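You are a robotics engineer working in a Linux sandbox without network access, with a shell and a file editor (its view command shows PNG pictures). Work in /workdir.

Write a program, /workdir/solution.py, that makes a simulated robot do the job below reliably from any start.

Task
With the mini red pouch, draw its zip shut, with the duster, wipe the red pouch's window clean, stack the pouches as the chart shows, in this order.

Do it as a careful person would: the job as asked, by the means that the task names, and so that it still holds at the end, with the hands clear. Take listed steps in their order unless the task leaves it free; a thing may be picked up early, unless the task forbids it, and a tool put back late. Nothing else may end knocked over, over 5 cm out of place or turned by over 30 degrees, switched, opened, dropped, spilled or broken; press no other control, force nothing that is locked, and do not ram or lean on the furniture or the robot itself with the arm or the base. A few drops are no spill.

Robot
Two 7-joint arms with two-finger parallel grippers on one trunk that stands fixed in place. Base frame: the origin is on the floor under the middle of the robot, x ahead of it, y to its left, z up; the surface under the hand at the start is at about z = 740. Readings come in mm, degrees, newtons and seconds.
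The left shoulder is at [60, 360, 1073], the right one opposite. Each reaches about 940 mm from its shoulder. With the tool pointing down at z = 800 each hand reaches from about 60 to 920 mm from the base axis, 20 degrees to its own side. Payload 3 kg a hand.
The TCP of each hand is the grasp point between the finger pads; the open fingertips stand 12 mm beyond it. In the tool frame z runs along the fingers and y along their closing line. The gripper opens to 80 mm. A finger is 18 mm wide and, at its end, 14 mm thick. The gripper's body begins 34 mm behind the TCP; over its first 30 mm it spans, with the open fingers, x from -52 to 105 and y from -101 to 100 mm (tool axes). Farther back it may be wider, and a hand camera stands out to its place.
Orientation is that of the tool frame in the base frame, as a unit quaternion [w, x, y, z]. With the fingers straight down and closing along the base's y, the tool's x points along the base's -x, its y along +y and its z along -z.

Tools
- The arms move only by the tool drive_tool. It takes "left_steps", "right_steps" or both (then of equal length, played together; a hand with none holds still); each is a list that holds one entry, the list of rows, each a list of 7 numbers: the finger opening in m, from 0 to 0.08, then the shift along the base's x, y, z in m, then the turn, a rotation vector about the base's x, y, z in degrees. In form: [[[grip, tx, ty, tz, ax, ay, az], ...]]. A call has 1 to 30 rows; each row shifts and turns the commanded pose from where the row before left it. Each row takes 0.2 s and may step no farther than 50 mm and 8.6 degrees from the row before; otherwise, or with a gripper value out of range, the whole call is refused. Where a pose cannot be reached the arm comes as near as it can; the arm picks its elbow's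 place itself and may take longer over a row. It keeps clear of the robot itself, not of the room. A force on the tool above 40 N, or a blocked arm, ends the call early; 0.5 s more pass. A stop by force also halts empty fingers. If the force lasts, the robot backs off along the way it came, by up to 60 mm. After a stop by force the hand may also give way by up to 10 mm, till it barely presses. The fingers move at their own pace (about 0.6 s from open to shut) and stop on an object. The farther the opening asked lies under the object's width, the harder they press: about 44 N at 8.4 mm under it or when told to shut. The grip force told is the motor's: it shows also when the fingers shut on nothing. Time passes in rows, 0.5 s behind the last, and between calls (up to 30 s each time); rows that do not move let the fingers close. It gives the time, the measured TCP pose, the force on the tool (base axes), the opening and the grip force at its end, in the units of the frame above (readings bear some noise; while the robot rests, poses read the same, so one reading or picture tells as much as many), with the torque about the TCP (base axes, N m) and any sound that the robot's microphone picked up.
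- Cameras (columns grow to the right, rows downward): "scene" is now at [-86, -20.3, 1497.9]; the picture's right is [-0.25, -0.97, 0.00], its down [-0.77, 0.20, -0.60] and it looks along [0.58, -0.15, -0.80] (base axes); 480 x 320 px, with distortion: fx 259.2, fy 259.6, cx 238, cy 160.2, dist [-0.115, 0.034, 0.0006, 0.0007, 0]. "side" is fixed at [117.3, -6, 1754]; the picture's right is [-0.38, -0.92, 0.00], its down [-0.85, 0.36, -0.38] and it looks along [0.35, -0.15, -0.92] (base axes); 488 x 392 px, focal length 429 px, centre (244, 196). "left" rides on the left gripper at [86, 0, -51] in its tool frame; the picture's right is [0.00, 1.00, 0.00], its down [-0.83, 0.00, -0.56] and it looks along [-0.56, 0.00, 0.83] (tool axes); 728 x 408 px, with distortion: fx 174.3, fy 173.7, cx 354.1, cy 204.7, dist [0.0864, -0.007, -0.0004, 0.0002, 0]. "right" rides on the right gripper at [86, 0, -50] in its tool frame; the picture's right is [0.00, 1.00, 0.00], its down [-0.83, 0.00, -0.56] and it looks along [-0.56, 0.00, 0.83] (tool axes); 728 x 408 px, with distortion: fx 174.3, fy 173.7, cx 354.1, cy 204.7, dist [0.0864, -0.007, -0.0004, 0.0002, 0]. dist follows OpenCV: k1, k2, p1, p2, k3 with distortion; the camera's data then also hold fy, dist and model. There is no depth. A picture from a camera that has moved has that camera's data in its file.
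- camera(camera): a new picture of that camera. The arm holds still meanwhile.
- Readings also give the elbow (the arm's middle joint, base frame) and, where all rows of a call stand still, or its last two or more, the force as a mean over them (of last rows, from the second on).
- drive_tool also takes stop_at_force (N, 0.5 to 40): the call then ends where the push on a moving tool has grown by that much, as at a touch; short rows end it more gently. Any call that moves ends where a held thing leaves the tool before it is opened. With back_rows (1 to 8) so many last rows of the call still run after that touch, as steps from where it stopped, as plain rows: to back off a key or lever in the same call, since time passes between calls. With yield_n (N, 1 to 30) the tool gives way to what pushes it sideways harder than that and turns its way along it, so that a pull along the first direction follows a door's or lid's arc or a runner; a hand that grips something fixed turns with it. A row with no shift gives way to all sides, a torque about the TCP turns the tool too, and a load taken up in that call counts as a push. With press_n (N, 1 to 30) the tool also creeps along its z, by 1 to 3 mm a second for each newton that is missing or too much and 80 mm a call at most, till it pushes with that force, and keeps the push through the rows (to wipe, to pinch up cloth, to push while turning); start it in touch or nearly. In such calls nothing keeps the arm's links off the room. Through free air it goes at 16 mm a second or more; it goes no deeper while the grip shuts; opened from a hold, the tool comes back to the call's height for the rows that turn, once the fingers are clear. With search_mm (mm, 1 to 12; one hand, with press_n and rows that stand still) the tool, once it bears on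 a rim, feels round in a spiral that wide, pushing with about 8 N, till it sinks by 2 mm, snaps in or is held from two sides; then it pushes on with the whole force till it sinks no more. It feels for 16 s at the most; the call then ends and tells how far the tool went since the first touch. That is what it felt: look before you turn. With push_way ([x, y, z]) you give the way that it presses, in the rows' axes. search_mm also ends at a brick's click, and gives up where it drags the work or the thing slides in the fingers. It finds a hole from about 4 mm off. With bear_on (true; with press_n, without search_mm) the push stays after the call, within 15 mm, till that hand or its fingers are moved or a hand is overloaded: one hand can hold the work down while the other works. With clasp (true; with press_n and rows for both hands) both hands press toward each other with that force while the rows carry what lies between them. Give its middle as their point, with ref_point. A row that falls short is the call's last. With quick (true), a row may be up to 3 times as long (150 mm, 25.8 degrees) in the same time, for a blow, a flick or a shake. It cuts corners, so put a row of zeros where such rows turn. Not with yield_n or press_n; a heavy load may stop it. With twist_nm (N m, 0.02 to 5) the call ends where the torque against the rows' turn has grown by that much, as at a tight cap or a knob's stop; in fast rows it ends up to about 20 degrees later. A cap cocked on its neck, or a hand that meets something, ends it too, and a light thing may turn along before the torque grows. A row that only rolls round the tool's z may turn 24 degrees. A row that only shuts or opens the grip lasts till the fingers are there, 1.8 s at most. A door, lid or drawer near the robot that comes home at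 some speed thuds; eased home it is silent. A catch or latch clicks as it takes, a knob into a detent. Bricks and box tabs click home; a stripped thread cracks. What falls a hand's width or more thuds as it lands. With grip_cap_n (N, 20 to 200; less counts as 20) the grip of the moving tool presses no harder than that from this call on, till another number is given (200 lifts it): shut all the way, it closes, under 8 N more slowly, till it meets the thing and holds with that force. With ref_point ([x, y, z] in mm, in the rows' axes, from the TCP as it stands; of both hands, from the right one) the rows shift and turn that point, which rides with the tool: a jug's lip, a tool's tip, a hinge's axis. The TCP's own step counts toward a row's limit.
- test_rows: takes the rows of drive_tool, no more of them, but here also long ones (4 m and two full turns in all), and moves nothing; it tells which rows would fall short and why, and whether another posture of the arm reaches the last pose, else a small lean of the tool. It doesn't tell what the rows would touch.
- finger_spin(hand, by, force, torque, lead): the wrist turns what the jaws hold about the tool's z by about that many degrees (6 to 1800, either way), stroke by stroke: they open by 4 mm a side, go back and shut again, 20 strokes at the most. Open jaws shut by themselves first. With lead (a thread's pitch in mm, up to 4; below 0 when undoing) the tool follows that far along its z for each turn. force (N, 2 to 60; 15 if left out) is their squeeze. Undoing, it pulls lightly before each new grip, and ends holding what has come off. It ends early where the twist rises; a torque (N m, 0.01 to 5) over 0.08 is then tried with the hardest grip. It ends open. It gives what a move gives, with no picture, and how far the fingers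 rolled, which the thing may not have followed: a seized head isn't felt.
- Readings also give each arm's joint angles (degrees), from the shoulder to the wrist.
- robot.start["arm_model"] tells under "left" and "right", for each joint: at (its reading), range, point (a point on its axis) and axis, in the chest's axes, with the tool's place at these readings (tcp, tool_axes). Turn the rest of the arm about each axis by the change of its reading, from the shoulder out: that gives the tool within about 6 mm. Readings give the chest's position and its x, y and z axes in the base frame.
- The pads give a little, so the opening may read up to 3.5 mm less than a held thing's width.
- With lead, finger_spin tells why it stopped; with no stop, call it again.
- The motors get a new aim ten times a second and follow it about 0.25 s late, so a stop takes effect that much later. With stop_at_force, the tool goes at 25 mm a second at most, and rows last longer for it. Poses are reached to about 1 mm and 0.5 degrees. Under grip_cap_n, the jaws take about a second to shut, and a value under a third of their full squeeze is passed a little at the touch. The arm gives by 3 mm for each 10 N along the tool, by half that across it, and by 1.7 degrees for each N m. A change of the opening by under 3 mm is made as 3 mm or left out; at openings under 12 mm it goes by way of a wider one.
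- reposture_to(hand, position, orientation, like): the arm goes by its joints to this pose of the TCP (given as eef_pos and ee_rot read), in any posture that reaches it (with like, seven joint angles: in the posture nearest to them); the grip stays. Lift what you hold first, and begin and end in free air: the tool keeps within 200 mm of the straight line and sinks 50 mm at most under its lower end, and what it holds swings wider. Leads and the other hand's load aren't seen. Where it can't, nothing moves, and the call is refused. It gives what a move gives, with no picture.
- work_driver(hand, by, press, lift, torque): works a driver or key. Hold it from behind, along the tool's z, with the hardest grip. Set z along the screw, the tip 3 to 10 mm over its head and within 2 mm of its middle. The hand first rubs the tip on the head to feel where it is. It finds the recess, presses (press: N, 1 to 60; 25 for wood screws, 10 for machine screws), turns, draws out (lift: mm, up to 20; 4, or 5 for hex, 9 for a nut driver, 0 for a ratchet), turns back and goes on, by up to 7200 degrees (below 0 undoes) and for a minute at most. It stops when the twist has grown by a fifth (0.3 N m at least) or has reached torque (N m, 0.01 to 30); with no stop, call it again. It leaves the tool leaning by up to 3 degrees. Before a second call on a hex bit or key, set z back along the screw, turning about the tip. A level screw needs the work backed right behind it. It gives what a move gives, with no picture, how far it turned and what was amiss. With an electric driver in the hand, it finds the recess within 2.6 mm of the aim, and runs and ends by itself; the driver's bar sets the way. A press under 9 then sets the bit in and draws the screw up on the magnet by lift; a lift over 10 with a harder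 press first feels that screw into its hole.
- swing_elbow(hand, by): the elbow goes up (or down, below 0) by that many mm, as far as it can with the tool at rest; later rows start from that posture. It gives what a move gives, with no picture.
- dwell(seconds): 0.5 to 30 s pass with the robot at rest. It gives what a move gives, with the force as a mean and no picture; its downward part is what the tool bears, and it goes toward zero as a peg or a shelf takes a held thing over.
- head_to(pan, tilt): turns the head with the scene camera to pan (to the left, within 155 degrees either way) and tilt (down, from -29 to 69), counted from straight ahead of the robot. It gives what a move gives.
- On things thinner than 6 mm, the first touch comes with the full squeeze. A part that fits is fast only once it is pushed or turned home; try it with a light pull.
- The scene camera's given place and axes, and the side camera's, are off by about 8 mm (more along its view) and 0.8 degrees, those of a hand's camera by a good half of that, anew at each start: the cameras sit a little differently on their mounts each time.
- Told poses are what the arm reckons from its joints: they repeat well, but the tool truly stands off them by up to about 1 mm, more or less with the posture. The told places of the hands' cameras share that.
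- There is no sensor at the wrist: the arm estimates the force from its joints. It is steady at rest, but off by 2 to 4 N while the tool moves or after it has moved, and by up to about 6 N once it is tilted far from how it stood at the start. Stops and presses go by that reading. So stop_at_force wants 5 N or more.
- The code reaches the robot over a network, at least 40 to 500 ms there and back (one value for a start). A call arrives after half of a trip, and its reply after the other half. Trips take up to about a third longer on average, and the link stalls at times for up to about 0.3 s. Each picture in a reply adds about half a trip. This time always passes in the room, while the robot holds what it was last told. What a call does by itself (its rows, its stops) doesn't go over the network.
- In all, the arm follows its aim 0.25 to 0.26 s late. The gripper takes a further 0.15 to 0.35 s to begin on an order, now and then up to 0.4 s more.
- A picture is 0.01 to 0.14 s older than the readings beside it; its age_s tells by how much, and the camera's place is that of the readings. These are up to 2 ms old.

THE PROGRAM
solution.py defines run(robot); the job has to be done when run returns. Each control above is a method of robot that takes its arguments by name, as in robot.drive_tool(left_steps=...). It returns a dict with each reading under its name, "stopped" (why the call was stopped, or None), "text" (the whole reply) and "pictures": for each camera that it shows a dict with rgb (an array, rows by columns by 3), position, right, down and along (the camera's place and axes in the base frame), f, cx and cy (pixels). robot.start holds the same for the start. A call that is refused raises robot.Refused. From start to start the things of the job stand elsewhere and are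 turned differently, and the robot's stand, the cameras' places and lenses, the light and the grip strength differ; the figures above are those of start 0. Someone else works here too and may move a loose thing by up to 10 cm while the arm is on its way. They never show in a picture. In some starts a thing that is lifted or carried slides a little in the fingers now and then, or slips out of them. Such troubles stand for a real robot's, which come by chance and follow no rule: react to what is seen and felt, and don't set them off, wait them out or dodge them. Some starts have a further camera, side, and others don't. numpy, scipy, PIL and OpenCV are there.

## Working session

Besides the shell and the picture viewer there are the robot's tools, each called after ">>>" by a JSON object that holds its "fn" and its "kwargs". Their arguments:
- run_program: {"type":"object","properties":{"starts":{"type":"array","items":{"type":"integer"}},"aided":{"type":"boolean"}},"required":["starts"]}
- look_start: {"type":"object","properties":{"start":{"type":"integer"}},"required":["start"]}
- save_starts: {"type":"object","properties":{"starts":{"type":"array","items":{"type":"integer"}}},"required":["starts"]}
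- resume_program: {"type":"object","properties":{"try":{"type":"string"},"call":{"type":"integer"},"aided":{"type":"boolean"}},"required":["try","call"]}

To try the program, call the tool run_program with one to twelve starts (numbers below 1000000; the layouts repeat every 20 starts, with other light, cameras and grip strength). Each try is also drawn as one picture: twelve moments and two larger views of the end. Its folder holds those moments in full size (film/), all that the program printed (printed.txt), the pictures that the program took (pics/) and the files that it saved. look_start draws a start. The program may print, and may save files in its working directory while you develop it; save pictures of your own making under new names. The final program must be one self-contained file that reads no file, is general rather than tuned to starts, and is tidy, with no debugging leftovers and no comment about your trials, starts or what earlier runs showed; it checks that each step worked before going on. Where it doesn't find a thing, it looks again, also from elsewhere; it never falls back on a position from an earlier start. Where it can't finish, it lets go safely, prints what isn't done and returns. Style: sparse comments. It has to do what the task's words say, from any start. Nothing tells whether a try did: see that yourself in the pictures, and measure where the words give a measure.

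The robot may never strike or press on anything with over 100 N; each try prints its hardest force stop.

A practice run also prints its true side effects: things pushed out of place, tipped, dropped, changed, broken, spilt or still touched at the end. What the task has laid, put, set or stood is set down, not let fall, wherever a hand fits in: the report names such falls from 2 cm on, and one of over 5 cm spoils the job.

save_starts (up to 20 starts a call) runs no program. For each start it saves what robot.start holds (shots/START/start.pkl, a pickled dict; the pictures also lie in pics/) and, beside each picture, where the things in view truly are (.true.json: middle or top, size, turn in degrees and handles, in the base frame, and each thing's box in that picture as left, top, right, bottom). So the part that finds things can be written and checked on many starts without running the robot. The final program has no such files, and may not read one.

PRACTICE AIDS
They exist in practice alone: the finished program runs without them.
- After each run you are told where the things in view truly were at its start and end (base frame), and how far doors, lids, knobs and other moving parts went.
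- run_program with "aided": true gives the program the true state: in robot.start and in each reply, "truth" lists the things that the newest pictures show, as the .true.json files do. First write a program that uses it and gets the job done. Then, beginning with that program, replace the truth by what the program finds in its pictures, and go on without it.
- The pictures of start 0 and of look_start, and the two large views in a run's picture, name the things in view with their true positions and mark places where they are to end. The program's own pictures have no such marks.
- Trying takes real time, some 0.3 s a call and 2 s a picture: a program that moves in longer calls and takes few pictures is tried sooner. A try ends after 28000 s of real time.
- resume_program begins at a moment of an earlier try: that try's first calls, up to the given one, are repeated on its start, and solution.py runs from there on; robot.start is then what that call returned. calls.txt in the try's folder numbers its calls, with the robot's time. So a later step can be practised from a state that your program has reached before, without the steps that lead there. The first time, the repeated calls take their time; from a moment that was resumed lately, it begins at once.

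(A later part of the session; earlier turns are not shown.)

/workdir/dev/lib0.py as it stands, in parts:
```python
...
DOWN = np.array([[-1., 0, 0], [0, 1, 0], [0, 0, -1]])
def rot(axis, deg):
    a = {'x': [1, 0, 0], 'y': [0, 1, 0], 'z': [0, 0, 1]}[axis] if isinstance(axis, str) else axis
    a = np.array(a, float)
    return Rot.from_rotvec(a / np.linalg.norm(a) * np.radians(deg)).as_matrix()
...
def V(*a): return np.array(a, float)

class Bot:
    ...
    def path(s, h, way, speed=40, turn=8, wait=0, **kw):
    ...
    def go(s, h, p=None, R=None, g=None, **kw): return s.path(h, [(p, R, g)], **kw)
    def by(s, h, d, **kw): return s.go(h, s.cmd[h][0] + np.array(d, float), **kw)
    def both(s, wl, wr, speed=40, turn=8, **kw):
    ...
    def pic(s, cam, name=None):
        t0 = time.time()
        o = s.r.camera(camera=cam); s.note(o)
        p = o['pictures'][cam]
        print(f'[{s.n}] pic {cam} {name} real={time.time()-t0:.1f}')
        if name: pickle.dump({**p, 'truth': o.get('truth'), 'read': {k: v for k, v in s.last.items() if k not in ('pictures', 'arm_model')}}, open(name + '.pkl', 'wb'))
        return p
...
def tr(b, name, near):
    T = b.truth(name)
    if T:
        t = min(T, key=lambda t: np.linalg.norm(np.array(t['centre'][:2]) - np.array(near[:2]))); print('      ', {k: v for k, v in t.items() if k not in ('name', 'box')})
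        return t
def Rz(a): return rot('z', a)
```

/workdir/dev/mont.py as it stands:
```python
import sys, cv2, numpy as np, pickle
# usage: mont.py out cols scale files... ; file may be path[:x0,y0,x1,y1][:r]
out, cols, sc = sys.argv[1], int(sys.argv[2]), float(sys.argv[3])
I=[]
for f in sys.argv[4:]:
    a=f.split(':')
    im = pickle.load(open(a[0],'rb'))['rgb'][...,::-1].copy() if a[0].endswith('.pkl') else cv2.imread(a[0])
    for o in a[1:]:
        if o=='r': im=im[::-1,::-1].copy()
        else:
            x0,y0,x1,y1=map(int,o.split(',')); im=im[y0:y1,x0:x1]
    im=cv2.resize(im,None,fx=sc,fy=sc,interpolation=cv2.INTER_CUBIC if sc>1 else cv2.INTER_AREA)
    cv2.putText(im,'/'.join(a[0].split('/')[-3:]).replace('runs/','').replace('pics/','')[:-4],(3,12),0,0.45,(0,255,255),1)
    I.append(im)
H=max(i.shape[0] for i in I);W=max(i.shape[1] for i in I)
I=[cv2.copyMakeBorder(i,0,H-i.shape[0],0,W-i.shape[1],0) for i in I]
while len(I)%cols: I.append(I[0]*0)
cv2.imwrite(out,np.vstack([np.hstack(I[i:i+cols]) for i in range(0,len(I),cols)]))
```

>>> {"fn": "run_program", "kwargs": {"starts": [5], "aided": true}}

```text
start 5: the program ran to its end; ended at 49 s after 29 calls; force stops 0; side effects: none; picture: runs/004_start5/film.png
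truly, at the start (base frame, mm): mini red pouch middle [467.0, -42.0, 768.0]; duster middle [470.0, -270.0, 751.0], its own corners [[519.0, -322.0, 750.0], [520.0, -217.0, 750.0], [421.0, -218.0, 750.0], [420.0, -322.0, 750.0]], 100% lying open; packing card middle [625.0, -293.0, 804.0], turned 0.0 degrees; packing card middle [625.0, -329.0, 804.0], turned 0.0 degrees; packing card middle [625.0, -365.0, 804.0], turned 0.0 degrees; packing card middle [625.0, -401.0, 804.0], turned 0.0 degrees; mini blue pouch middle [480.0, 228.0, 761.0]; mini blue pouch middle [645.0, 253.0, 761.0]; mini blue pouch middle [645.0, 66.0, 761.0]; white stacking plate middle [640.0, -145.0, 753.0], turned -90.0 degrees; pouch batch board middle [555.0, -40.0, 755.0], turned -90.0 degrees
truly, at the end (base frame, mm): mini red pouch middle [467.0, -42.0, 768.0]; duster middle [470.0, -270.0, 751.0], its own corners [[519.0, -322.0, 750.0], [520.0, -217.0, 750.0], [421.0, -218.0, 750.0], [420.0, -322.0, 750.0]], 100% lying open; packing card middle [625.0, -294.0, 804.0], turned 0.0 degrees; packing card middle [625.0, -330.0, 804.0], turned 0.0 degrees; packing card middle [625.0, -366.0, 804.0], turned 0.0 degrees; packing card middle [625.0, -402.0, 804.0], turned 0.0 degrees; mini blue pouch middle [485.0, 228.0, 761.0]; mini blue pouch middle [645.0, 253.0, 761.0]; mini blue pouch middle [645.0, 66.0, 761.0]; white stacking plate middle [640.0, -145.0, 753.0], turned -90.0 degrees; pouch batch board middle [555.0, -40.0, 755.0], turned -90.0 degrees
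top_z': 819.0}
[16] pic right c3 real=2.6
[17] pic left c3l real=3.1
[18] t=29.6 left pos=[436.2 230.4 769. ] err=[ 0.5 -0.6  1.3] rerr=[-0.1 -0.2  0. ] F=[0.1 4.  4.7] open=3.2 gf=19.1 q=[17.7, 18.6, 0.8, 154.1, -1.7, 7.2, -69.8] stop=None snd=None real=8.7
       {'centre': [476.0, 228.0, 760.0], 'corners': [[430.0, 298.0, 757.0], [429.0, 163.0, 763.0], [543.0, 164.0, 750.0], [521.0, 300.0, 759.0]], 'top_z': 773.0}
[19] t=32.1 left pos=[436.3 230.4 769.4] err=[0.1 0.  0.4] rerr=[0. 0. 0.] F=[0.  4.  3.3] open=30.1 gf=0.1 q=[17.8, 18.5, 0.8, 154.1, -1.7, 7.2, -69.7] stop=None snd=None real=9.2
       {'centre': [485.0, 228.0, 759.0], 'corners': [[441.0, 300.0, 757.0], [440.0, 161.0, 758.0], [554.0, 163.0, 750.0], [531.0, 300.0, 757.0]], 'top_z': 772.0}
[20] t=34.3 left pos=[435.7 230.8 817.4] err=[-0.6  0.4 -2. ] rerr=[-0.1  0.1 -0. ] F=[ 0.9  0.5 -1.8] open=30.2 gf=0.1 q=[16.7, 8.6, 2.0, 156.2, -1.0, 15.2, -70.4] stop=None snd=None real=5.6
       {'centre': [485.0, 228.0, 761.0], 'corners': [[441.0, 301.0, 757.0], [440.0, 161.0, 764.0], [554.0, 163.0, 750.0], [532.0, 301.0, 757.0]], 'top_z': 773.0}
[21] pic right c4 real=2.2
[22] t=36.0 left pos=[485.2 228.3 800.1] err=[0.2 0.3 0.1] rerr=[ 0.2  0.2 -0. ] F=[ 0.8  0.1 -1.1] open=40.2 gf=0.1 q=[15.2, 16.7, 1.7, 146.8, -1.4, 16.7, -71.9] stop=None snd=None real=2.0
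[23] t=38.3 left pos=[485.5 227.4 769.9] err=[ 0.5 -0.6  1.9] rerr=[-0.2 -0.2  0. ] F=[0.3 1.9 4.2] open=40.3 gf=0.1 q=[15.5, 22.2, 1.3, 145.6, -2.1, 12.3, -71.2] stop=None snd=None real=6.3
       {'centre': [486.0, 228.0, 759.0], 'corners': [[441.0, 300.0, 757.0], [440.0, 161.0, 758.0], [555.0, 163.0, 750.0], [532.0, 300.0, 758.0]], 'top_z': 772.0}
[24] t=45.1 left pos=[485.3 227.1 768.7] err=[-0.2 -0.3 -1.2] rerr=[ 0.1 -0.1  0.1] F=[0.8 1.6 3. ] open=0.0 gf=6.3 q=[15.5, 22.4, 1.3, 145.6, -2.1, 11.8, -71.1] stop=None snd=None real=19.3
       {'centre': [486.0, 228.0, 759.0], 'corners': [[441.0, 301.0, 757.0], [440.0, 161.0, 757.0], [555.0, 164.0, 750.0], [532.0, 300.0, 757.0]], 'top_z': 772.0}
[25] pic right c5 real=3.4
[26] pic left c5l real=2.9
[27] t=48.4 left pos=[484.9 227.3 818.7] err=[-0.4  0.2  0. ] rerr=[0. 0. 0.] F=[ 0.5  2.  -2.2] open=0.0 gf=5.3 q=[14.6, 13.4, 2.5, 147.6, -1.5, 18.9, -71.6] stop=None snd=None real=4.9
       {'centre': [485.0, 228.0, 761.0], 'corners': [[441.0, 301.0, 757.0], [440.0, 161.0, 764.0], [555.0, 164.0, 750.0], [532.0, 301.0, 757.0]], 'top_z': 773.0}
[28] pic right c6 real=1.9
[29] pic left c6l real=1.9
```

```bash
cd /workdir && R=runs/004_start5; python3 dev/mont.py tmp/m1.png 2 2 $R/c_back.pkl:160,60,560,300:r $R/c1.pkl:160,60,560,300:r $R/c2.pkl:160,60,560,300:r $R/c2l.pkl:160,60,560,300:r $R/c3.pkl:160,60,560,300:r $R/c3l.pkl:160,60,560,300:r; cut -c1-190 $R/printed.txt | sed -n 10,21p
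```

```text
[9] t=18.6 left pos=[436.3 230.5 769. ] err=[0.3 0.5 1. ] rerr=[ 0.1 -0.1  0.2] F=[1.1 1.2 2.4] open=30.4 gf=0.1 q=[16.7, 18.6, 1.4, 154.0, -4.1, 7.4, -67.7] stop=None snd=None real=5.4
       {'centre': [479.0, 229.0, 759.0], 'corners': [[434.0, 300.0, 757.0], [435.0, 161.0, 757.0], [535.0, 157.0, 750.0], [525.0, 301.0, 757.0]], 'top_z': 772.0}
[10] pic right c1 real=2.2
[11] pic left c1l real=3.3
[12] t=23.2 left pos=[436.4 230.7 769.2] err=[0.1 0.2 0.2] rerr=[-0.2 -0.1 -0.2] F=[-0.3  1.3  1.9] open=3.2 gf=19.2 q=[16.1, 18.6, 1.8, 154.1, -4.1, 7.3, -68.1] stop=None snd=None real=10.1
       {'centre': [476.0, 229.0, 760.0], 'corners': [[431.0, 298.0, 757.0], [430.0, 163.0, 763.0], [538.0, 160.0, 750.0], [521.0, 301.0, 760.0]], 'top_z': 774.0}
[13] pic right c2 real=4.2
[14] pic left c2l real=3.1
[15] t=26.4 left pos=[435.7 231.  817.7] err=[-0.7  0.3 -1.5] rerr=[ 0.1  0.2 -0. ] F=[ 1.   1.6 -1.6] open=3.1 gf=18.5 q=[14.2, 8.6, 4.2, 156.2, -2.2, 15.3, -69.5] stop=None snd=None real=7
       {'centre': [468.0, 229.0, 782.0], 'corners': [[424.0, 297.0, 792.0], [432.0, 157.0, 794.0], [535.0, 166.0, 750.0], [510.0, 300.0, 767.0]], 'top_z': 819.0}
[16] pic right c3 real=2.6
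[17] pic left c3l real=3.1
```

View /workdir/tmp/m1.png

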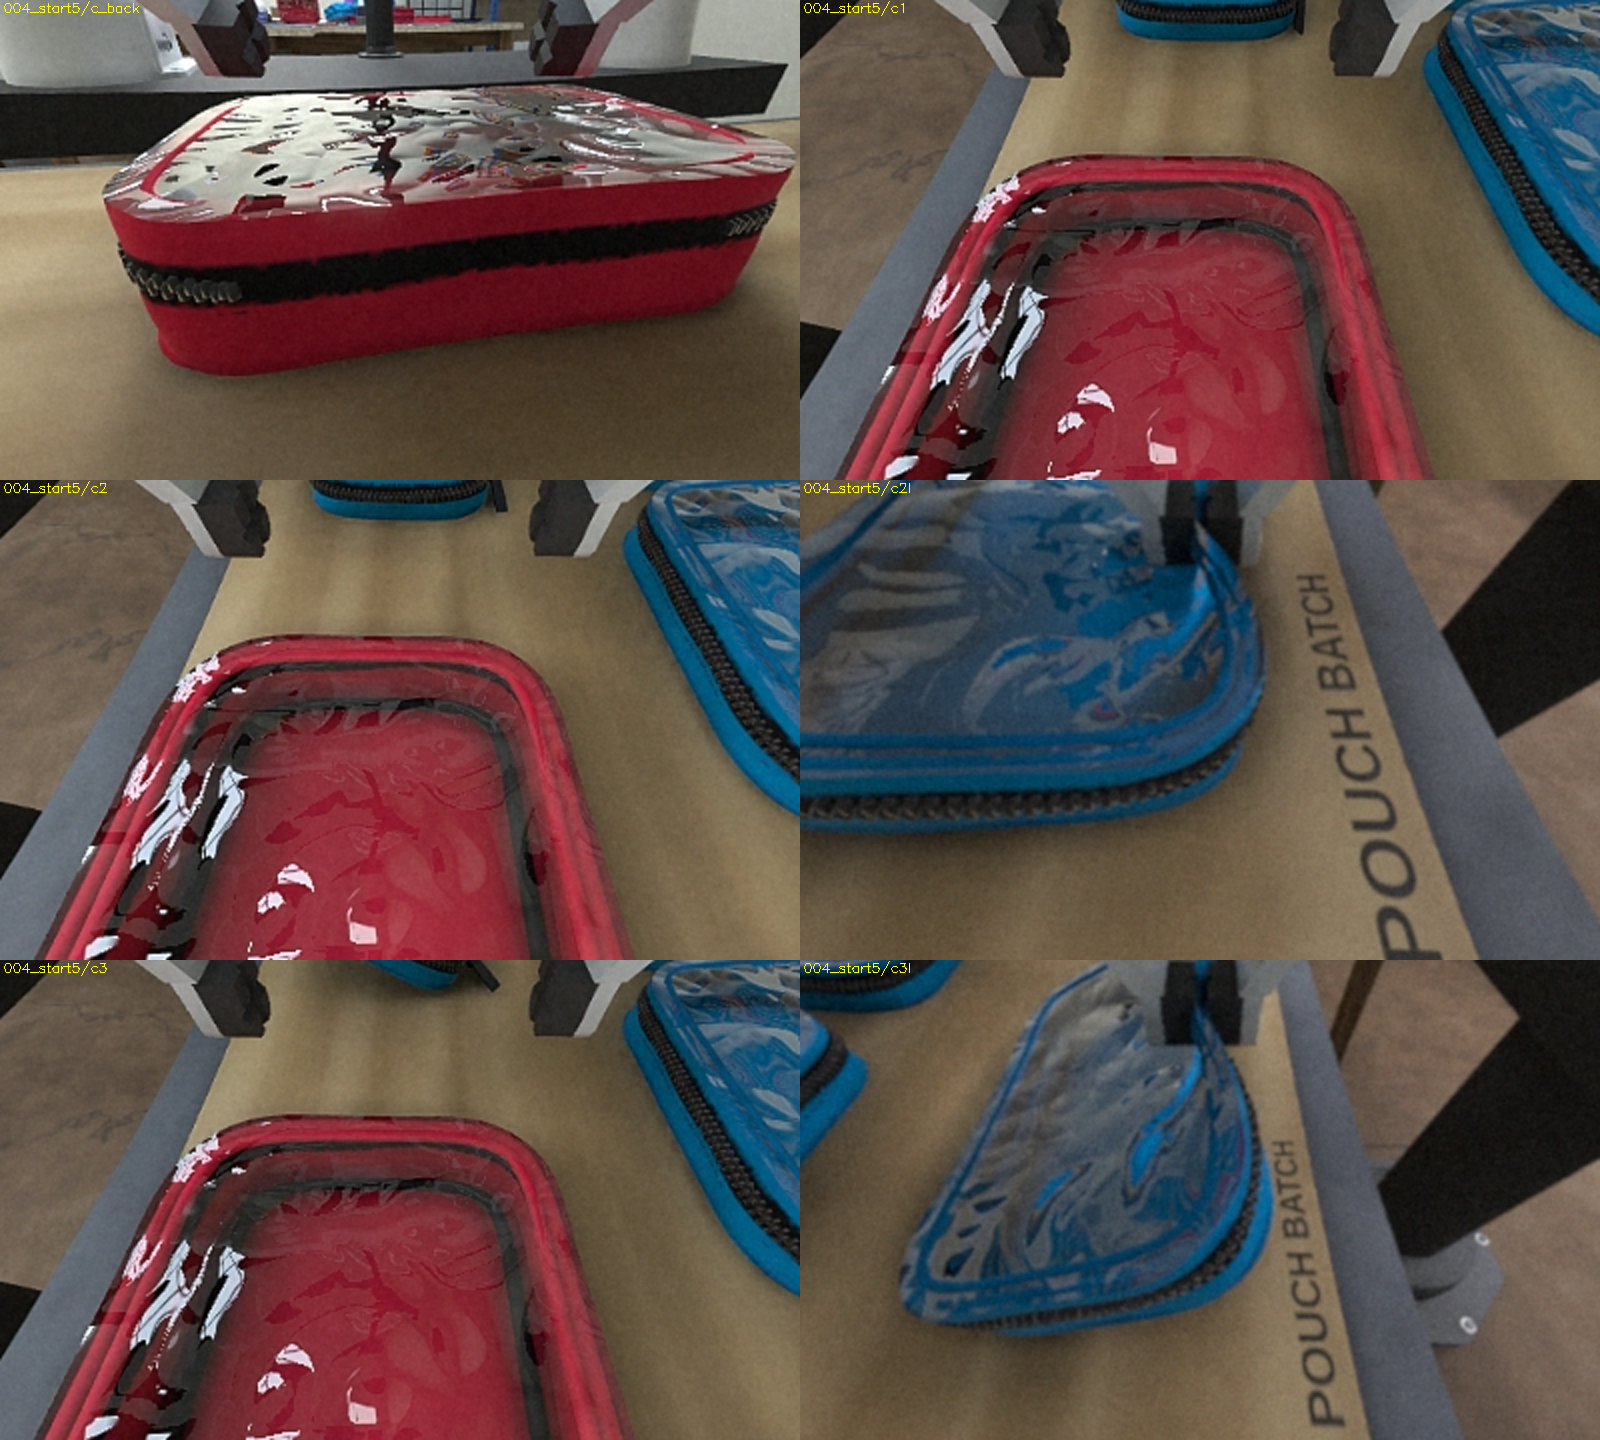

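```bash
cd /workdir && cat > dev/geo.py <<'E'
import numpy as np, cv2, pickle, json
def load(f):
    if f.endswith('.pkl'): return pickle.load(open(f,'rb'))
    p=json.load(open(f[:-4]+'.json')); p['rgb']=cv2.imread(f)[...,::-1].copy(); return p
def KD(p): return np.array([[p['f'],0,p['cx']],[0,p.get('fy',p['f']),p['cy']],[0,0,1.]]), np.array(p.get('dist',[0]*5),float)
def axes(p): return np.array([p['right'],p['down'],p['along']],float)
def proj(p,X):
    X=np.asarray(X,float); c=(X-np.array(p['position']))@axes(p).T
    z=np.maximum(c[...,2],1e-3); x=c[...,0]/z;y=c[...,1]/z
    K,D=KD(p); r=np.minimum(x*x+y*y,7); k=1+D[0]*r+D[1]*r*r+D[4]*r**3
    u=x*k+2*D[2]*x*y+D[3]*(r+2*x*x); v=y*k+D[2]*(r+2*y*y)+2*D[3]*x*y
    return np.stack([u*K[0,0]+K[0,2],v*K[1,1]+K[1,2]],-1)
def ray(p,uv):
    K,D=KD(p); n=cv2.undistortPointsIter(np.array(uv,float).reshape(-1,1,2),K,D,None,None,(3,50,1e-9)).reshape(-1,2)
    d=np.c_[n,np.ones(len(n))]@axes(p); return (d/np.linalg.norm(d,axis=1)[:,None]).squeeze()
def onz(p,uv,z):
    d=ray(p,uv); o=np.array(p['position']); return o+d*((z-o[2])/d[...,2])[...,None]
def tri(obs):
    A=np.zeros((3,3));b=np.zeros(3)
    for p,uv in obs:
        d=ray(p,uv);M=np.eye(3)-np.outer(d,d);A+=M;b+=M@np.array(p['position'])
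    return np.linalg.solve(A,b)
def plane(p,o,u,v,w,h,s):
    a,b=np.meshgrid(np.arange(w*s)/s-w/2,np.arange(h*s)/s-h/2)
    X=np.array(o,float)+a[...,None]*np.array(u,float)+b[...,None]*np.array(v,float)
    m=proj(p,X).astype(np.float32); return cv2.remap(np.ascontiguousarray(p['rgb']),m[...,0],m[...,1],cv2.INTER_CUBIC)
def gridded(p,o,u,v,w,h,s,step=10,gain=1.0):
    im=np.clip(plane(p,o,u,v,w,h,s)[...,::-1]*gain,0,255).astype(np.uint8).copy()
    for a in range(-int(w/2//step)*step,int(w/2),step):
        for b in range(-int(h/2//step)*step,int(h/2),step):
            cv2.circle(im,(int((a+w/2)*s),int((b+h/2)*s)),2 if (a==0 or b==0) else 1,(0,255,0),-1)
    return im
E
cat > tmp/t.py <<'E'
import sys; sys.path.insert(0,'dev')
from geo import *
a=load('runs/002_start5/a_red130.pkl'); r=load('runs/003_start5/b_right.pkl'); k=load('runs/004_start5/c_back.pkl'); f=load('runs/003_start5/b_front.pkl')
c=np.array([470,-40,0.])
A=gridded(a,c+[0,0,785],[0,-1,0],[-1,0,0],180,150,4)
B=gridded(a,c+[0,0,771],[0,-1,0],[-1,0,0],180,150,4)
C=gridded(r,c+[0,-75,770],[1,0,0],[0,0,-1],180,60,4,gain=1.5)
D=gridded(k,c+[49,0,770],[0,1,0],[0,0,-1],180,60,4,gain=1.5)
E=gridded(f,c+[0,0,771],[0,-1,0],[-1,0,0],180,150,4,gain=1.3)
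F=gridded(r,c+[0,0,785],[0,-1,0],[-1,0,0],180,150,4,gain=1.3)
cv2.imwrite('tmp/m1.png',np.vstack([np.hstack([A,B]),np.hstack([C,D]),np.hstack([F,E])]))
E
python3 tmp/t.py
```

```text
(no output)
```

View /workdir/tmp/m1.png

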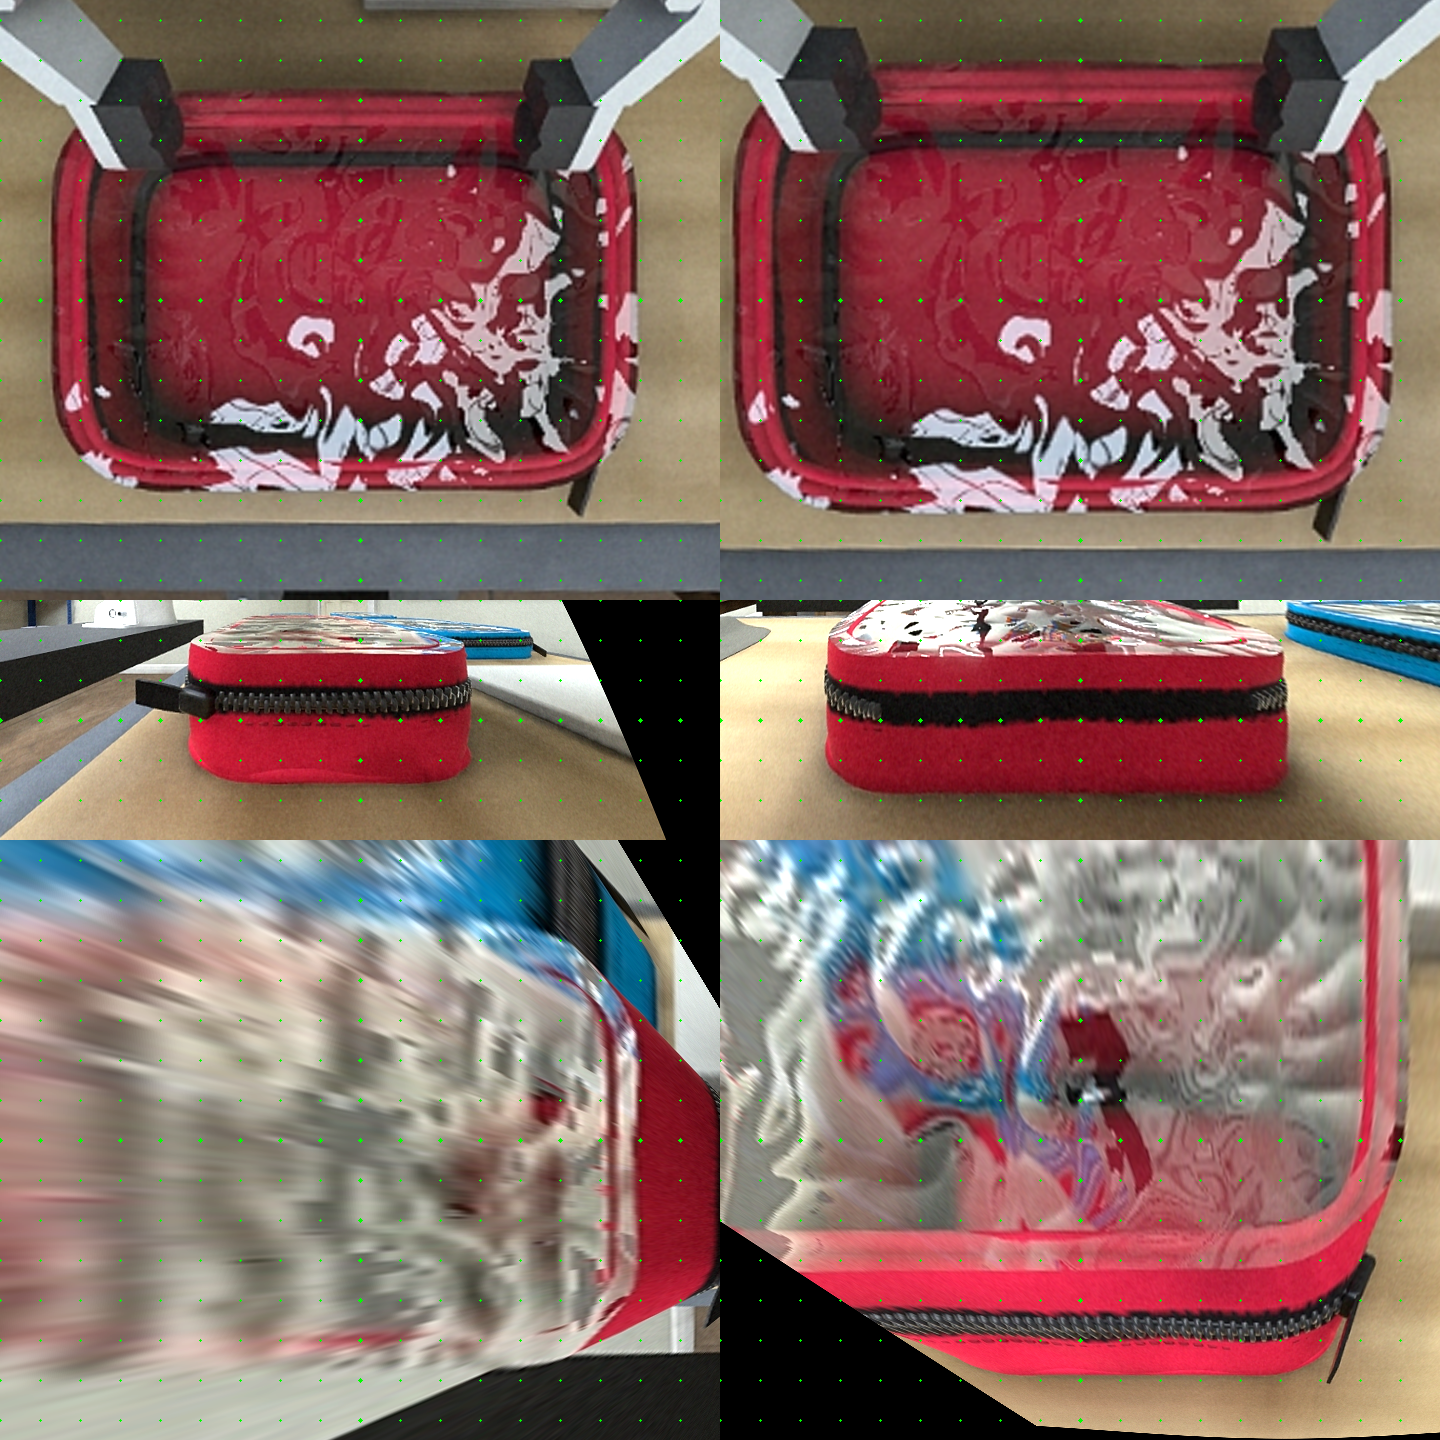

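```bash
cd /workdir && cat > dev/e4.py <<'E'
def run(robot):
    b = Bot(robot)
    c = V(470, -40, 0); N = 'mini red pouch'
    RL = Rz(-90) @ rot('y', -20) @ DOWN
    o = b.both([(V(470, 130, 950), Rz(-90) @ DOWN)], [(V(408, -108, 950), DOWN, 16)])
    b.go('left', V(450, 100, 830), RL)
    b.go('right', V(408, -108.5, 810), wait=2); b.pic('right', 'd0'); tr(b, N, c)
    b.go('right', V(408, -108.5, 774), speed=10, wait=2); b.pic('right', 'd1'); tr(b, N, c)
    b.go('right', g=0, wait=3); b.pic('right', 'd2'); b.pic('left', 'd2l'); tr(b, N, c)
    piv = V(433, -113, 774); L = 25
    b.path('right', [(piv + Rz(a) @ V(-L, 0, 0), Rz(a) @ DOWN) for a in range(0, 111, 5)], wait=2); b.pic('right', 'd3'); tr(b, N, c)
    b.pic('scene', 'd3s')
    b.go('left', V(470, -10, 830), g=40)
    b.go('left', V(470, -10, 785), speed=8, wait=2); b.pic('left', 'd4l'); tr(b, N, c)
    for i in range(5):
        b.by('right', (10, 0, 0), speed=4, wait=2); tr(b, N, c)
        if i % 2 == 0: b.pic('right', f'd5_{i}')
    b.pic('left', 'd6l'); b.pic('scene', 'd6s')
E
cat dev/lib0.py dev/e4.py > solution.py
```

```text
(no output)
```

>>> {"fn": "run_program", "kwargs": {"starts": [5], "aided": true}}

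```text
start 5: the program ran to its end; ended at 36 s after 25 calls; force stops 0; side effects: batch red is still touched; picture: runs/005_start5/film.png
truly, at the start (base frame, mm): mini red pouch middle [467.0, -42.0, 768.0]; duster middle [470.0, -270.0, 751.0], its own corners [[519.0, -322.0, 750.0], [520.0, -217.0, 750.0], [421.0, -218.0, 750.0], [420.0, -322.0, 750.0]], 100% lying open; packing card middle [625.0, -293.0, 804.0], turned 0.0 degrees; packing card middle [625.0, -329.0, 804.0], turned 0.0 degrees; packing card middle [625.0, -365.0, 804.0], turned 0.0 degrees; packing card middle [625.0, -401.0, 804.0], turned 0.0 degrees; mini blue pouch middle [480.0, 228.0, 761.0]; mini blue pouch middle [645.0, 253.0, 761.0]; mini blue pouch middle [645.0, 66.0, 761.0]; white stacking plate middle [640.0, -145.0, 753.0], turned -90.0 degrees; pouch batch board middle [555.0, -40.0, 755.0], turned -90.0 degrees
truly, at the end (base frame, mm): mini red pouch middle [468.0, -43.0, 766.0]; duster middle [470.0, -270.0, 751.0], its own corners [[519.0, -322.0, 750.0], [520.0, -217.0, 750.0], [421.0, -218.0, 750.0], [420.0, -322.0, 750.0]], 100% lying open; packing card middle [625.0, -293.0, 804.0], turned 0.0 degrees; packing card middle [625.0, -329.0, 804.0], turned 0.0 degrees; packing card middle [625.0, -365.0, 804.0], turned 0.0 degrees; packing card middle [625.0, -401.0, 804.0], turned 0.0 degrees; mini blue pouch middle [480.0, 228.0, 761.0]; mini blue pouch middle [645.0, 253.0, 761.0]; mini blue pouch middle [645.0, 66.0, 761.0]; white stacking plate middle [640.0, -145.0, 753.0], turned -90.0 degrees; pouch batch board middle [555.0, -40.0, 755.0], turned -90.0 degrees
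.2 left pos=[469.4  -9.9 829.5] err=[-0.6  0.1 -0.5] rerr=[ 0.2  0.2 -0. ] F=[ 0.2  2.6 -1.9] open=40.0 gf=0.1 q=[39.6, 22.6, 3.5, 131.2, 46.9, 18.2, -90.9] stop=None snd=None real=2.8
[14] t=23.7 left pos=[470.3 -10.  786.2] err=[0.3 0.  1.2] rerr=[-0.2 -0.   0. ] F=[-1.5  2.4  1.2] open=40.0 gf=0.1 q=[36.3, 29.4, 7.6, 128.5, 51.7, 14.0, -96.8] stop=None snd=None real=6.2
[15] pic left d4l real=2.5
       {'centre': [468.0, -43.0, 766.0], 'corners': [[425.0, 29.0, 761.0], [418.0, -115.0, 750.0], [516.0, -110.0, 762.0], [516.0, 29.0, 762.0]], 'top_z': 784.0}
[16] t=26.0 right pos=[ 450.9 -136.8  773.6] err=[-0.2 -0.6 -0.1] rerr=[-0.   0.  -0.1] F=[-0.4 -0.7 -1.6] open=0.0 gf=25.7 q=[-9.1, 27.1, 31.2, 141.9, -44.1, 20.0, -48.0] stop=None snd=None real=6.8
       {'centre': [468.0, -43.0, 766.0], 'corners': [[425.0, 29.0, 761.0], [417.0, -116.0, 750.0], [516.0, -110.0, 762.0], [516.0, 29.0, 762.0]], 'top_z': 784.0}
[17] pic right d5_0 real=3.1
[18] t=28.3 right pos=[ 461.1 -136.9  773.8] err=[ 0.2 -0.1  0.2] rerr=[ 0.1 -0.1 -0. ] F=[-1.8  1.7  0.2] open=0.0 gf=26.1 q=[-9.4, 27.9, 31.4, 140.3, -43.5, 20.9, -49.1] stop=None snd=None real=5.5
       {'centre': [468.0, -43.0, 766.0], 'corners': [[425.0, 29.0, 761.0], [418.0, -117.0, 750.0], [516.0, -110.0, 762.0], [516.0, 29.0, 762.0]], 'top_z': 784.0}
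[19] t=30.1 right pos=[ 470.6 -136.8  773.7] err=[-0.5  0.1 -0.1] rerr=[0. 0. 0.] F=[0.1 0.6 0.6] open=0.0 gf=26.0 q=[-9.7, 28.8, 31.4, 138.8, -43.1, 21.7, -50.1] stop=None snd=None real=5.6
       {'centre': [468.0, -43.0, 766.0], 'corners': [[425.0, 29.0, 761.0], [418.0, -117.0, 750.0], [516.0, -110.0, 762.0], [516.0, 29.0, 762.0]], 'top_z': 784.0}
[20] pic right d5_2 real=2.0
[21] t=32.4 right pos=[ 480.7 -136.3  774. ] err=[0.1 0.5 0.3] rerr=[0. 0. 0.] F=[-0.5 -0.8  1.4] open=0.0 gf=25.6 q=[-9.9, 29.7, 31.6, 137.2, -42.5, 22.7, -51.1] stop=None snd=None real=5.7
       {'centre': [468.0, -43.0, 766.0], 'corners': [[425.0, 29.0, 761.0], [418.0, -119.0, 750.0], [516.0, -110.0, 762.0], [516.0, 29.0, 762.0]], 'top_z': 784.0}
[22] t=34.3 right pos=[ 490.7 -136.9  773.8] err=[ 0.  -0.6 -0.2] rerr=[-0.1  0.1  0. ] F=[-0.4  1.6  1.4] open=0.0 gf=25.4 q=[-10.2, 30.5, 31.6, 135.6, -42.1, 23.5, -52.2] stop=None snd=None real=6.3
       {'centre': [468.0, -43.0, 766.0], 'corners': [[425.0, 29.0, 761.0], [418.0, -119.0, 750.0], [516.0, -110.0, 762.0], [516.0, 29.0, 762.0]], 'top_z': 784.0}
[23] pic right d5_4 real=2.3
[24] pic left d6l real=2.9
[25] pic scene d6s real=2.5
```

```bash
cd /workdir && R=runs/005_start5; python3 dev/mont.py tmp/m1.png 3 2.2 $R/d0.pkl:240,160,480,340:r $R/d1.pkl:240,160,480,340:r $R/d2.pkl:240,160,480,340:r $R/d3.pkl:240,160,480,340:r $R/d5_4.pkl:300,160,540,340:r $R/d4l.pkl:240,160,480,340:r; cut -c1-190 $R/printed.txt | sed -n 3,17p
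```

```text
[2] t=4.8 left pos=[449.8  99.9 830. ] err=[-0.2 -0.1  0. ] rerr=[0.  0.1 0.1] F=[ 0.9  2.3 -1.3] open=79.9 gf=0.0 q=[28.9, 14.0, 6.3, 144.3, 56.3, 17.9, -108.5] stop=None snd=None real=2.7
[3] t=6.8 right pos=[ 408.2 -108.8  809.3] err=[ 0.2 -0.3 -0.7] rerr=[-0.1  0.   0.1] F=[0.3 0.5 1.7] open=16.4 gf=0.1 q=[15.5, 14.2, 17.4, 149.7, -14.5, 17.4, 46.6] stop=None snd=None real=
[4] pic right d0 real=3.2
       {'centre': [467.0, -42.0, 768.0], 'corners': [[405.0, -108.0, 767.0], [515.0, -110.0, 761.0], [515.0, 30.0, 761.0], [425.0, 31.0, 771.0]], 'top_z': 786.0}
[5] t=9.3 right pos=[ 408.3 -108.1  774.5] err=[0.3 0.4 0.5] rerr=[-0.  -0.  -0.1] F=[1.1 1.9 1.1] open=16.4 gf=0.1 q=[19.7, 20.7, 12.1, 147.9, -20.1, 12.7, 50.9] stop=None snd=None real=6.5
[6] pic right d1 real=2.6
       {'centre': [468.0, -42.0, 767.0], 'corners': [[425.0, 30.0, 771.0], [418.0, -114.0, 750.0], [517.0, -110.0, 761.0], [515.0, 31.0, 761.0]], 'top_z': 786.0}
[7] t=11.8 right pos=[ 408.3 -108.1  774.6] err=[0.  0.  0.1] rerr=[0.  0.  0.6] F=[2.1 2.  1.3] open=0.0 gf=25.7 q=[19.6, 20.7, 12.2, 147.9, -20.2, 12.7, 50.5] stop=None snd=None real=5.4
[8] pic right d2 real=2.6
[9] pic left d2l real=3.2
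       {'centre': [468.0, -42.0, 767.0], 'corners': [[425.0, 30.0, 771.0], [417.0, -115.0, 750.0], [517.0, -110.0, 761.0], [515.0, 31.0, 761.0]], 'top_z': 786.0}
[10] t=18.7 right pos=[ 441.1 -136.2  773.7] err=[-0.5  0.3 -0.3] rerr=[-0.2  0.1 -0.3] F=[ 0.  -0.3  1.5] open=0.0 gf=25.1 q=[-8.6, 26.3, 31.1, 143.3, -44.6, 19.2, -46.8] stop=None snd=None
[11] pic right d3 real=2.7
       {'centre': [468.0, -42.0, 767.0], 'corners': [[425.0, 30.0, 771.0], [417.0, -115.0, 750.0], [517.0, -110.0, 761.0], [515.0, 31.0, 761.0]], 'top_z': 786.0}
[12] pic scene d3s real=1.7
```

View /workdir/tmp/m1.png

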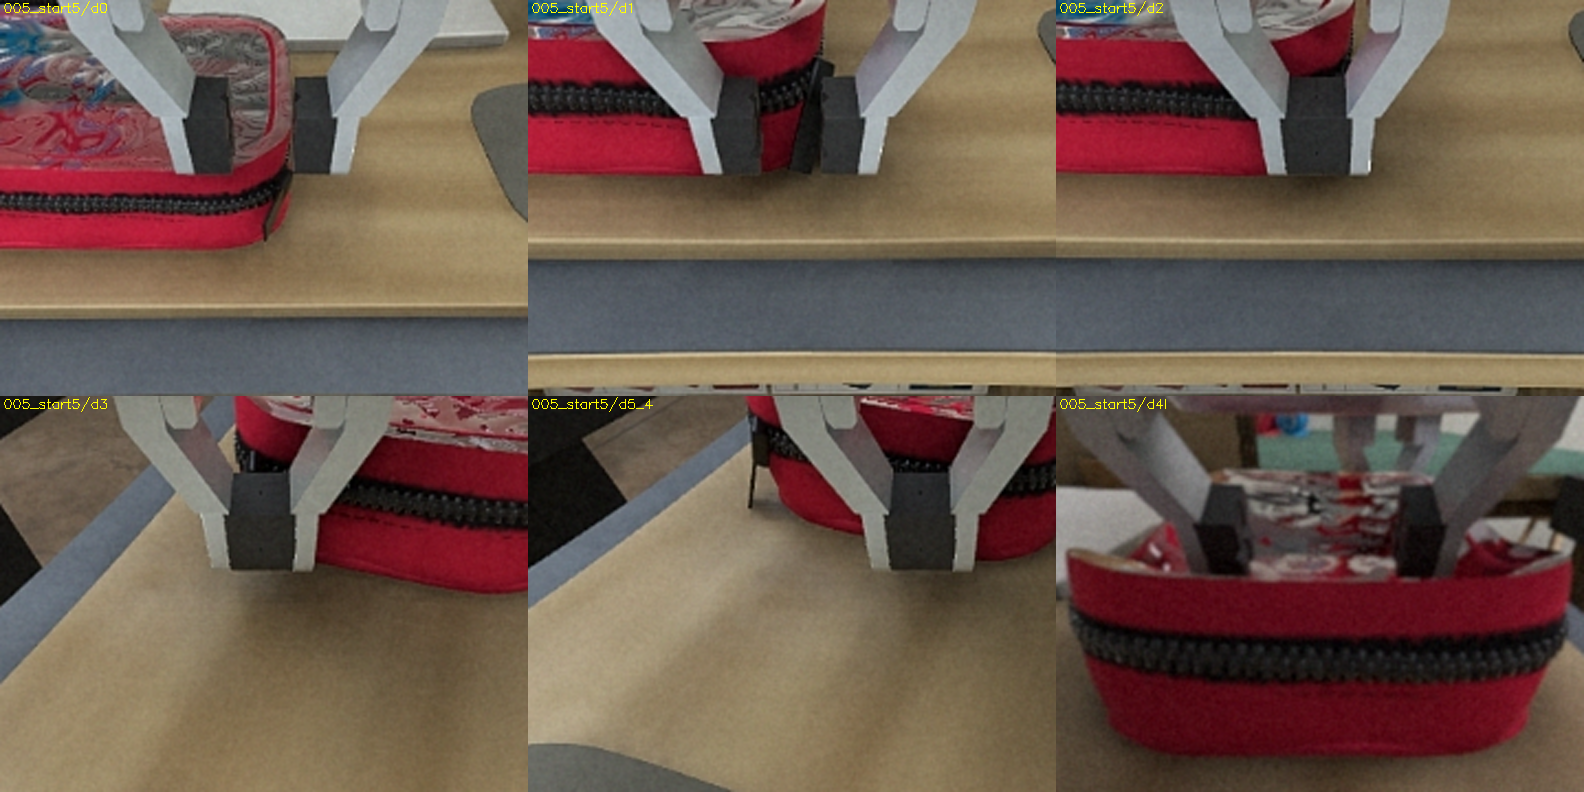

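```bash
cd /workdir && cat > dev/e5.py <<'E'
def run(robot):
    b = Bot(robot)
    c = V(470, -40, 0); N = 'mini red pouch'
    piv = V(436, -116, 763.5); L = 13
    at = lambda p, a, L=L: (p + Rz(a) @ V(-L, 0, 0), Rz(a) @ DOWN)
    b.go('right', *at(piv + V(0, 0, 45), 55), 44); b.pic('right', 'd0'); tr(b, N, c)
    b.go('right', *at(piv + V(0, 0, 25), 55)); tr(b, N, c)
    b.go('right', *at(piv, 55), speed=8, wait=2); b.pic('right', 'd1'); tr(b, N, c)
    b.go('right', g=0, wait=3); b.pic('right', 'd2'); tr(b, N, c)
    b.path('right', [at(piv + V(0, 0, 1), a) for a in range(55, 86, 5)], wait=2); b.pic('right', 'd3'); tr(b, N, c)
    b.go('left', V(470, -10, 830), g=40)
    b.go('left', V(470, -10, 785), speed=8, wait=2); tr(b, N, c)
    for i in range(3):
        b.go('right', *at(piv + V(18 * (i + 1), -1, 1), 90), speed=4, wait=2); tr(b, N, c)
        b.pic('right', f'd5_{i}')
    b.pic('left', 'd6l'); b.pic('scene', 'd6s')
E
cat dev/lib0.py dev/e5.py > solution.py
```

```text
(no output)
```

>>> {"fn": "resume_program", "kwargs": {"try": "005_start5", "call": 4, "aided": true}}

```text
start 5: the program ran to its end; ended at 33 s after 19 calls; force stops 0; side effects: batch red is still touched; picture: runs/006_start5/film.png
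truly, at the start (base frame, mm): mini red pouch middle [467.0, -42.0, 768.0]; duster middle [470.0, -270.0, 751.0], its own corners [[519.0, -322.0, 750.0], [520.0, -217.0, 750.0], [421.0, -218.0, 750.0], [420.0, -322.0, 750.0]], 100% lying open; packing card middle [625.0, -293.0, 804.0], turned 0.0 degrees; packing card middle [625.0, -329.0, 804.0], turned 0.0 degrees; packing card middle [625.0, -365.0, 804.0], turned 0.0 degrees; packing card middle [625.0, -401.0, 804.0], turned 0.0 degrees; mini blue pouch middle [480.0, 228.0, 761.0]; mini blue pouch middle [645.0, 253.0, 761.0]; mini blue pouch middle [645.0, 66.0, 761.0]; white stacking plate middle [640.0, -145.0, 753.0], turned -90.0 degrees; pouch batch board middle [555.0, -40.0, 755.0], turned -90.0 degrees
truly, at the end (base frame, mm): mini red pouch middle [486.0, -34.0, 766.0]; duster middle [470.0, -270.0, 751.0], its own corners [[519.0, -322.0, 750.0], [520.0, -217.0, 750.0], [421.0, -218.0, 750.0], [420.0, -322.0, 750.0]], 100% lying open; packing card middle [625.0, -293.0, 804.0], turned 0.0 degrees; packing card middle [625.0, -329.0, 804.0], turned 0.0 degrees; packing card middle [625.0, -365.0, 804.0], turned 0.0 degrees; packing card middle [625.0, -401.0, 804.0], turned 0.0 degrees; mini blue pouch middle [480.0, 228.0, 761.0]; mini blue pouch middle [645.0, 253.0, 761.0]; mini blue pouch middle [645.0, 66.0, 761.0]; white stacking plate middle [640.0, -145.0, 753.0], turned -90.0 degrees; pouch batch board middle [555.0, -40.0, 755.0], turned -90.0 degrees
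763.9] err=[0. 0. 0.] rerr=[ 0.  -0.  -0.2] F=[-0.7 -1.   0.2] open=1.5 gf=37.0 q=[9.6, 24.3, 16.6, 145.3, -32.3, 13.1, 1.2] stop=None snd=None real=7.3
[7] pic right d2 real=2.2
       {'centre': [471.0, -42.0, 768.0], 'corners': [[425.0, 28.0, 771.0], [427.0, -129.0, 752.0], [522.0, -108.0, 762.0], [515.0, 32.0, 761.0]], 'top_z': 786.0}
[8] t=19.1 right pos=[ 435.  -128.6  764. ] err=[ 0.1  0.4 -0.5] rerr=[-0.2  0.  -0.1] F=[-1.5 -0.4 -0.5] open=1.4 gf=36.6 q=[2.0, 25.8, 22.5, 143.8, -38.9, 15.6, -24.7] stop=None snd=None real=11.7
[9] pic right d3 real=3.2
       {'centre': [471.0, -43.0, 768.0], 'corners': [[425.0, 27.0, 771.0], [434.0, -131.0, 753.0], [522.0, -109.0, 762.0], [515.0, 31.0, 761.0]], 'top_z': 787.0}
[10] t=21.2 left pos=[470.6 -10.9 829.9] err=[ 0.6 -0.9 -0.1] rerr=[ 0.1  0.1 -0. ] F=[ 0.8  3.3 -1.8] open=40.0 gf=0.1 q=[39.4, 22.6, 3.7, 131.0, 46.5, 18.3, -90.6] stop=None snd=None real=6.5
[11] t=23.6 left pos=[469.6  -9.3 785.6] err=[-0.4  0.7  0.6] rerr=[-0.2  0.   0.2] F=[-1.7  1.4  1.4] open=40.0 gf=0.0 q=[35.9, 29.4, 8.0, 128.7, 51.6, 13.8, -96.8] stop=None snd=None real=9.7
       {'centre': [471.0, -43.0, 766.0], 'corners': [[424.0, 26.0, 770.0], [435.0, -131.0, 753.0], [523.0, -108.0, 762.0], [515.0, 31.0, 762.0]], 'top_z': 786.0}
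[12] t=25.8 right pos=[ 453.6 -130.   764.9] err=[-0.4  0.   0.4] rerr=[ 0.1  0.1 -0.2] F=[-1.4  1.3 -1. ] open=1.4 gf=37.2 q=[-0.7, 27.3, 24.2, 141.1, -38.7, 17.3, -31.5] stop=None snd=None real=8.0
       {'centre': [477.0, -38.0, 767.0], 'corners': [[420.0, 24.0, 770.0], [453.0, -132.0, 754.0], [537.0, -94.0, 766.0], [509.0, 42.0, 762.0]], 'top_z': 789.0}
[13] pic right d5_0 real=3.0
[14] t=28.6 right pos=[ 472.4 -129.7  764.4] err=[ 0.4  0.3 -0.1] rerr=[ 0.1  0.1 -0.2] F=[-1.4  3.7 -0.8] open=1.4 gf=37.1 q=[-1.5, 29.0, 24.5, 138.1, -37.8, 19.0, -33.4] stop=None snd=None real=9.3
       {'centre': [480.0, -34.0, 766.0], 'corners': [[418.0, 22.0, 770.0], [472.0, -132.0, 753.0], [546.0, -84.0, 764.0], [504.0, 48.0, 762.0]], 'top_z': 785.0}
[15] pic right d5_1 real=2.3
[16] t=31.3 right pos=[ 489.9 -130.1  764.1] err=[-0.1 -0.1 -0.4] rerr=[0.1 0.1 0.3] F=[-1.5  2.  -1.5] open=1.4 gf=36.8 q=[-2.3, 30.4, 24.9, 135.4, -37.0, 20.5, -35.6] stop=None snd=None real=8.0
       {'centre': [486.0, -34.0, 766.0], 'corners': [[416.0, 14.0, 770.0], [490.0, -133.0, 753.0], [557.0, -74.0, 764.0], [498.0, 51.0, 762.0]], 'top_z': 785.0}
[17] pic right d5_2 real=3.0
[18] pic left d6l real=3.5
[19] pic scene d6s real=2.6
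```

```bash
cd /workdir && R=runs/006_start5; python3 dev/mont.py tmp/m1.png 3 1.8 $R/d1.pkl:210,180,510,380:r $R/d2.pkl:210,180,510,380:r $R/d3.pkl:210,180,510,380:r $R/d5_0.pkl:210,180,510,380:r $R/d5_1.pkl:210,180,510,380:r $R/d5_2.pkl:210,180,510,380:r $R/d6l.pkl:210,180,510,380:r $R/d6s.pkl:90,0,390,200; cut -c1-190 $R/printed.txt | sed -n 1,9p
```

```text
[1] t=9.5 right pos=[ 429.  -126.7  808.7] err=[ 0.5 -0.1  0.2] rerr=[0.5 0.1 0.5] F=[ 0.3 -0.3  2.1] open=44.4 gf=0.1 q=[1.1, 16.5, 26.8, 148.1, -22.2, 18.4, -7.4] stop=None snd=None real=3
[2] pic right d0 real=1.6
       {'centre': [467.0, -42.0, 768.0], 'corners': [[405.0, -108.0, 767.0], [515.0, -110.0, 761.0], [515.0, 30.0, 761.0], [425.0, 31.0, 771.0]], 'top_z': 786.0}
[3] t=11.0 right pos=[ 427.3 -126.1  788.1] err=[-1.2  0.5 -0.4] rerr=[-0.1  0.2 -0.3] F=[-1.2 -0.8  0. ] open=44.4 gf=0.2 q=[5.0, 20.0, 22.2, 146.9, -27.1, 16.4, -2.6] stop=None snd=None re
       {'centre': [467.0, -42.0, 767.0], 'corners': [[412.0, -108.0, 755.0], [515.0, -110.0, 761.0], [515.0, 30.0, 761.0], [425.0, 31.0, 771.0]], 'top_z': 786.0}
[4] t=13.1 right pos=[ 428.9 -126.4  763.9] err=[0.4 0.2 0.4] rerr=[-0.2 -0.2  0.2] F=[-0.5 -1.1  0.2] open=44.4 gf=0.1 q=[9.6, 24.3, 16.6, 145.3, -32.3, 13.1, 1.2] stop=None snd=None real=5
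[5] pic right d1 real=3.0
       {'centre': [467.0, -42.0, 767.0], 'corners': [[425.0, 31.0, 771.0], [416.0, -117.0, 750.0], [515.0, -110.0, 761.0], [515.0, 30.0, 761.0]], 'top_z': 786.0}
[6] t=16.0 right pos=[ 428.9 -126.4  763.9] err=[0. 0. 0.] rerr=[ 0.  -0.  -0.2] F=[-0.7 -1.   0.2] open=1.5 gf=37.0 q=[9.6, 24.3, 16.6, 145.3, -32.3, 13.1, 1.2] stop=None snd=None real=7.3
```

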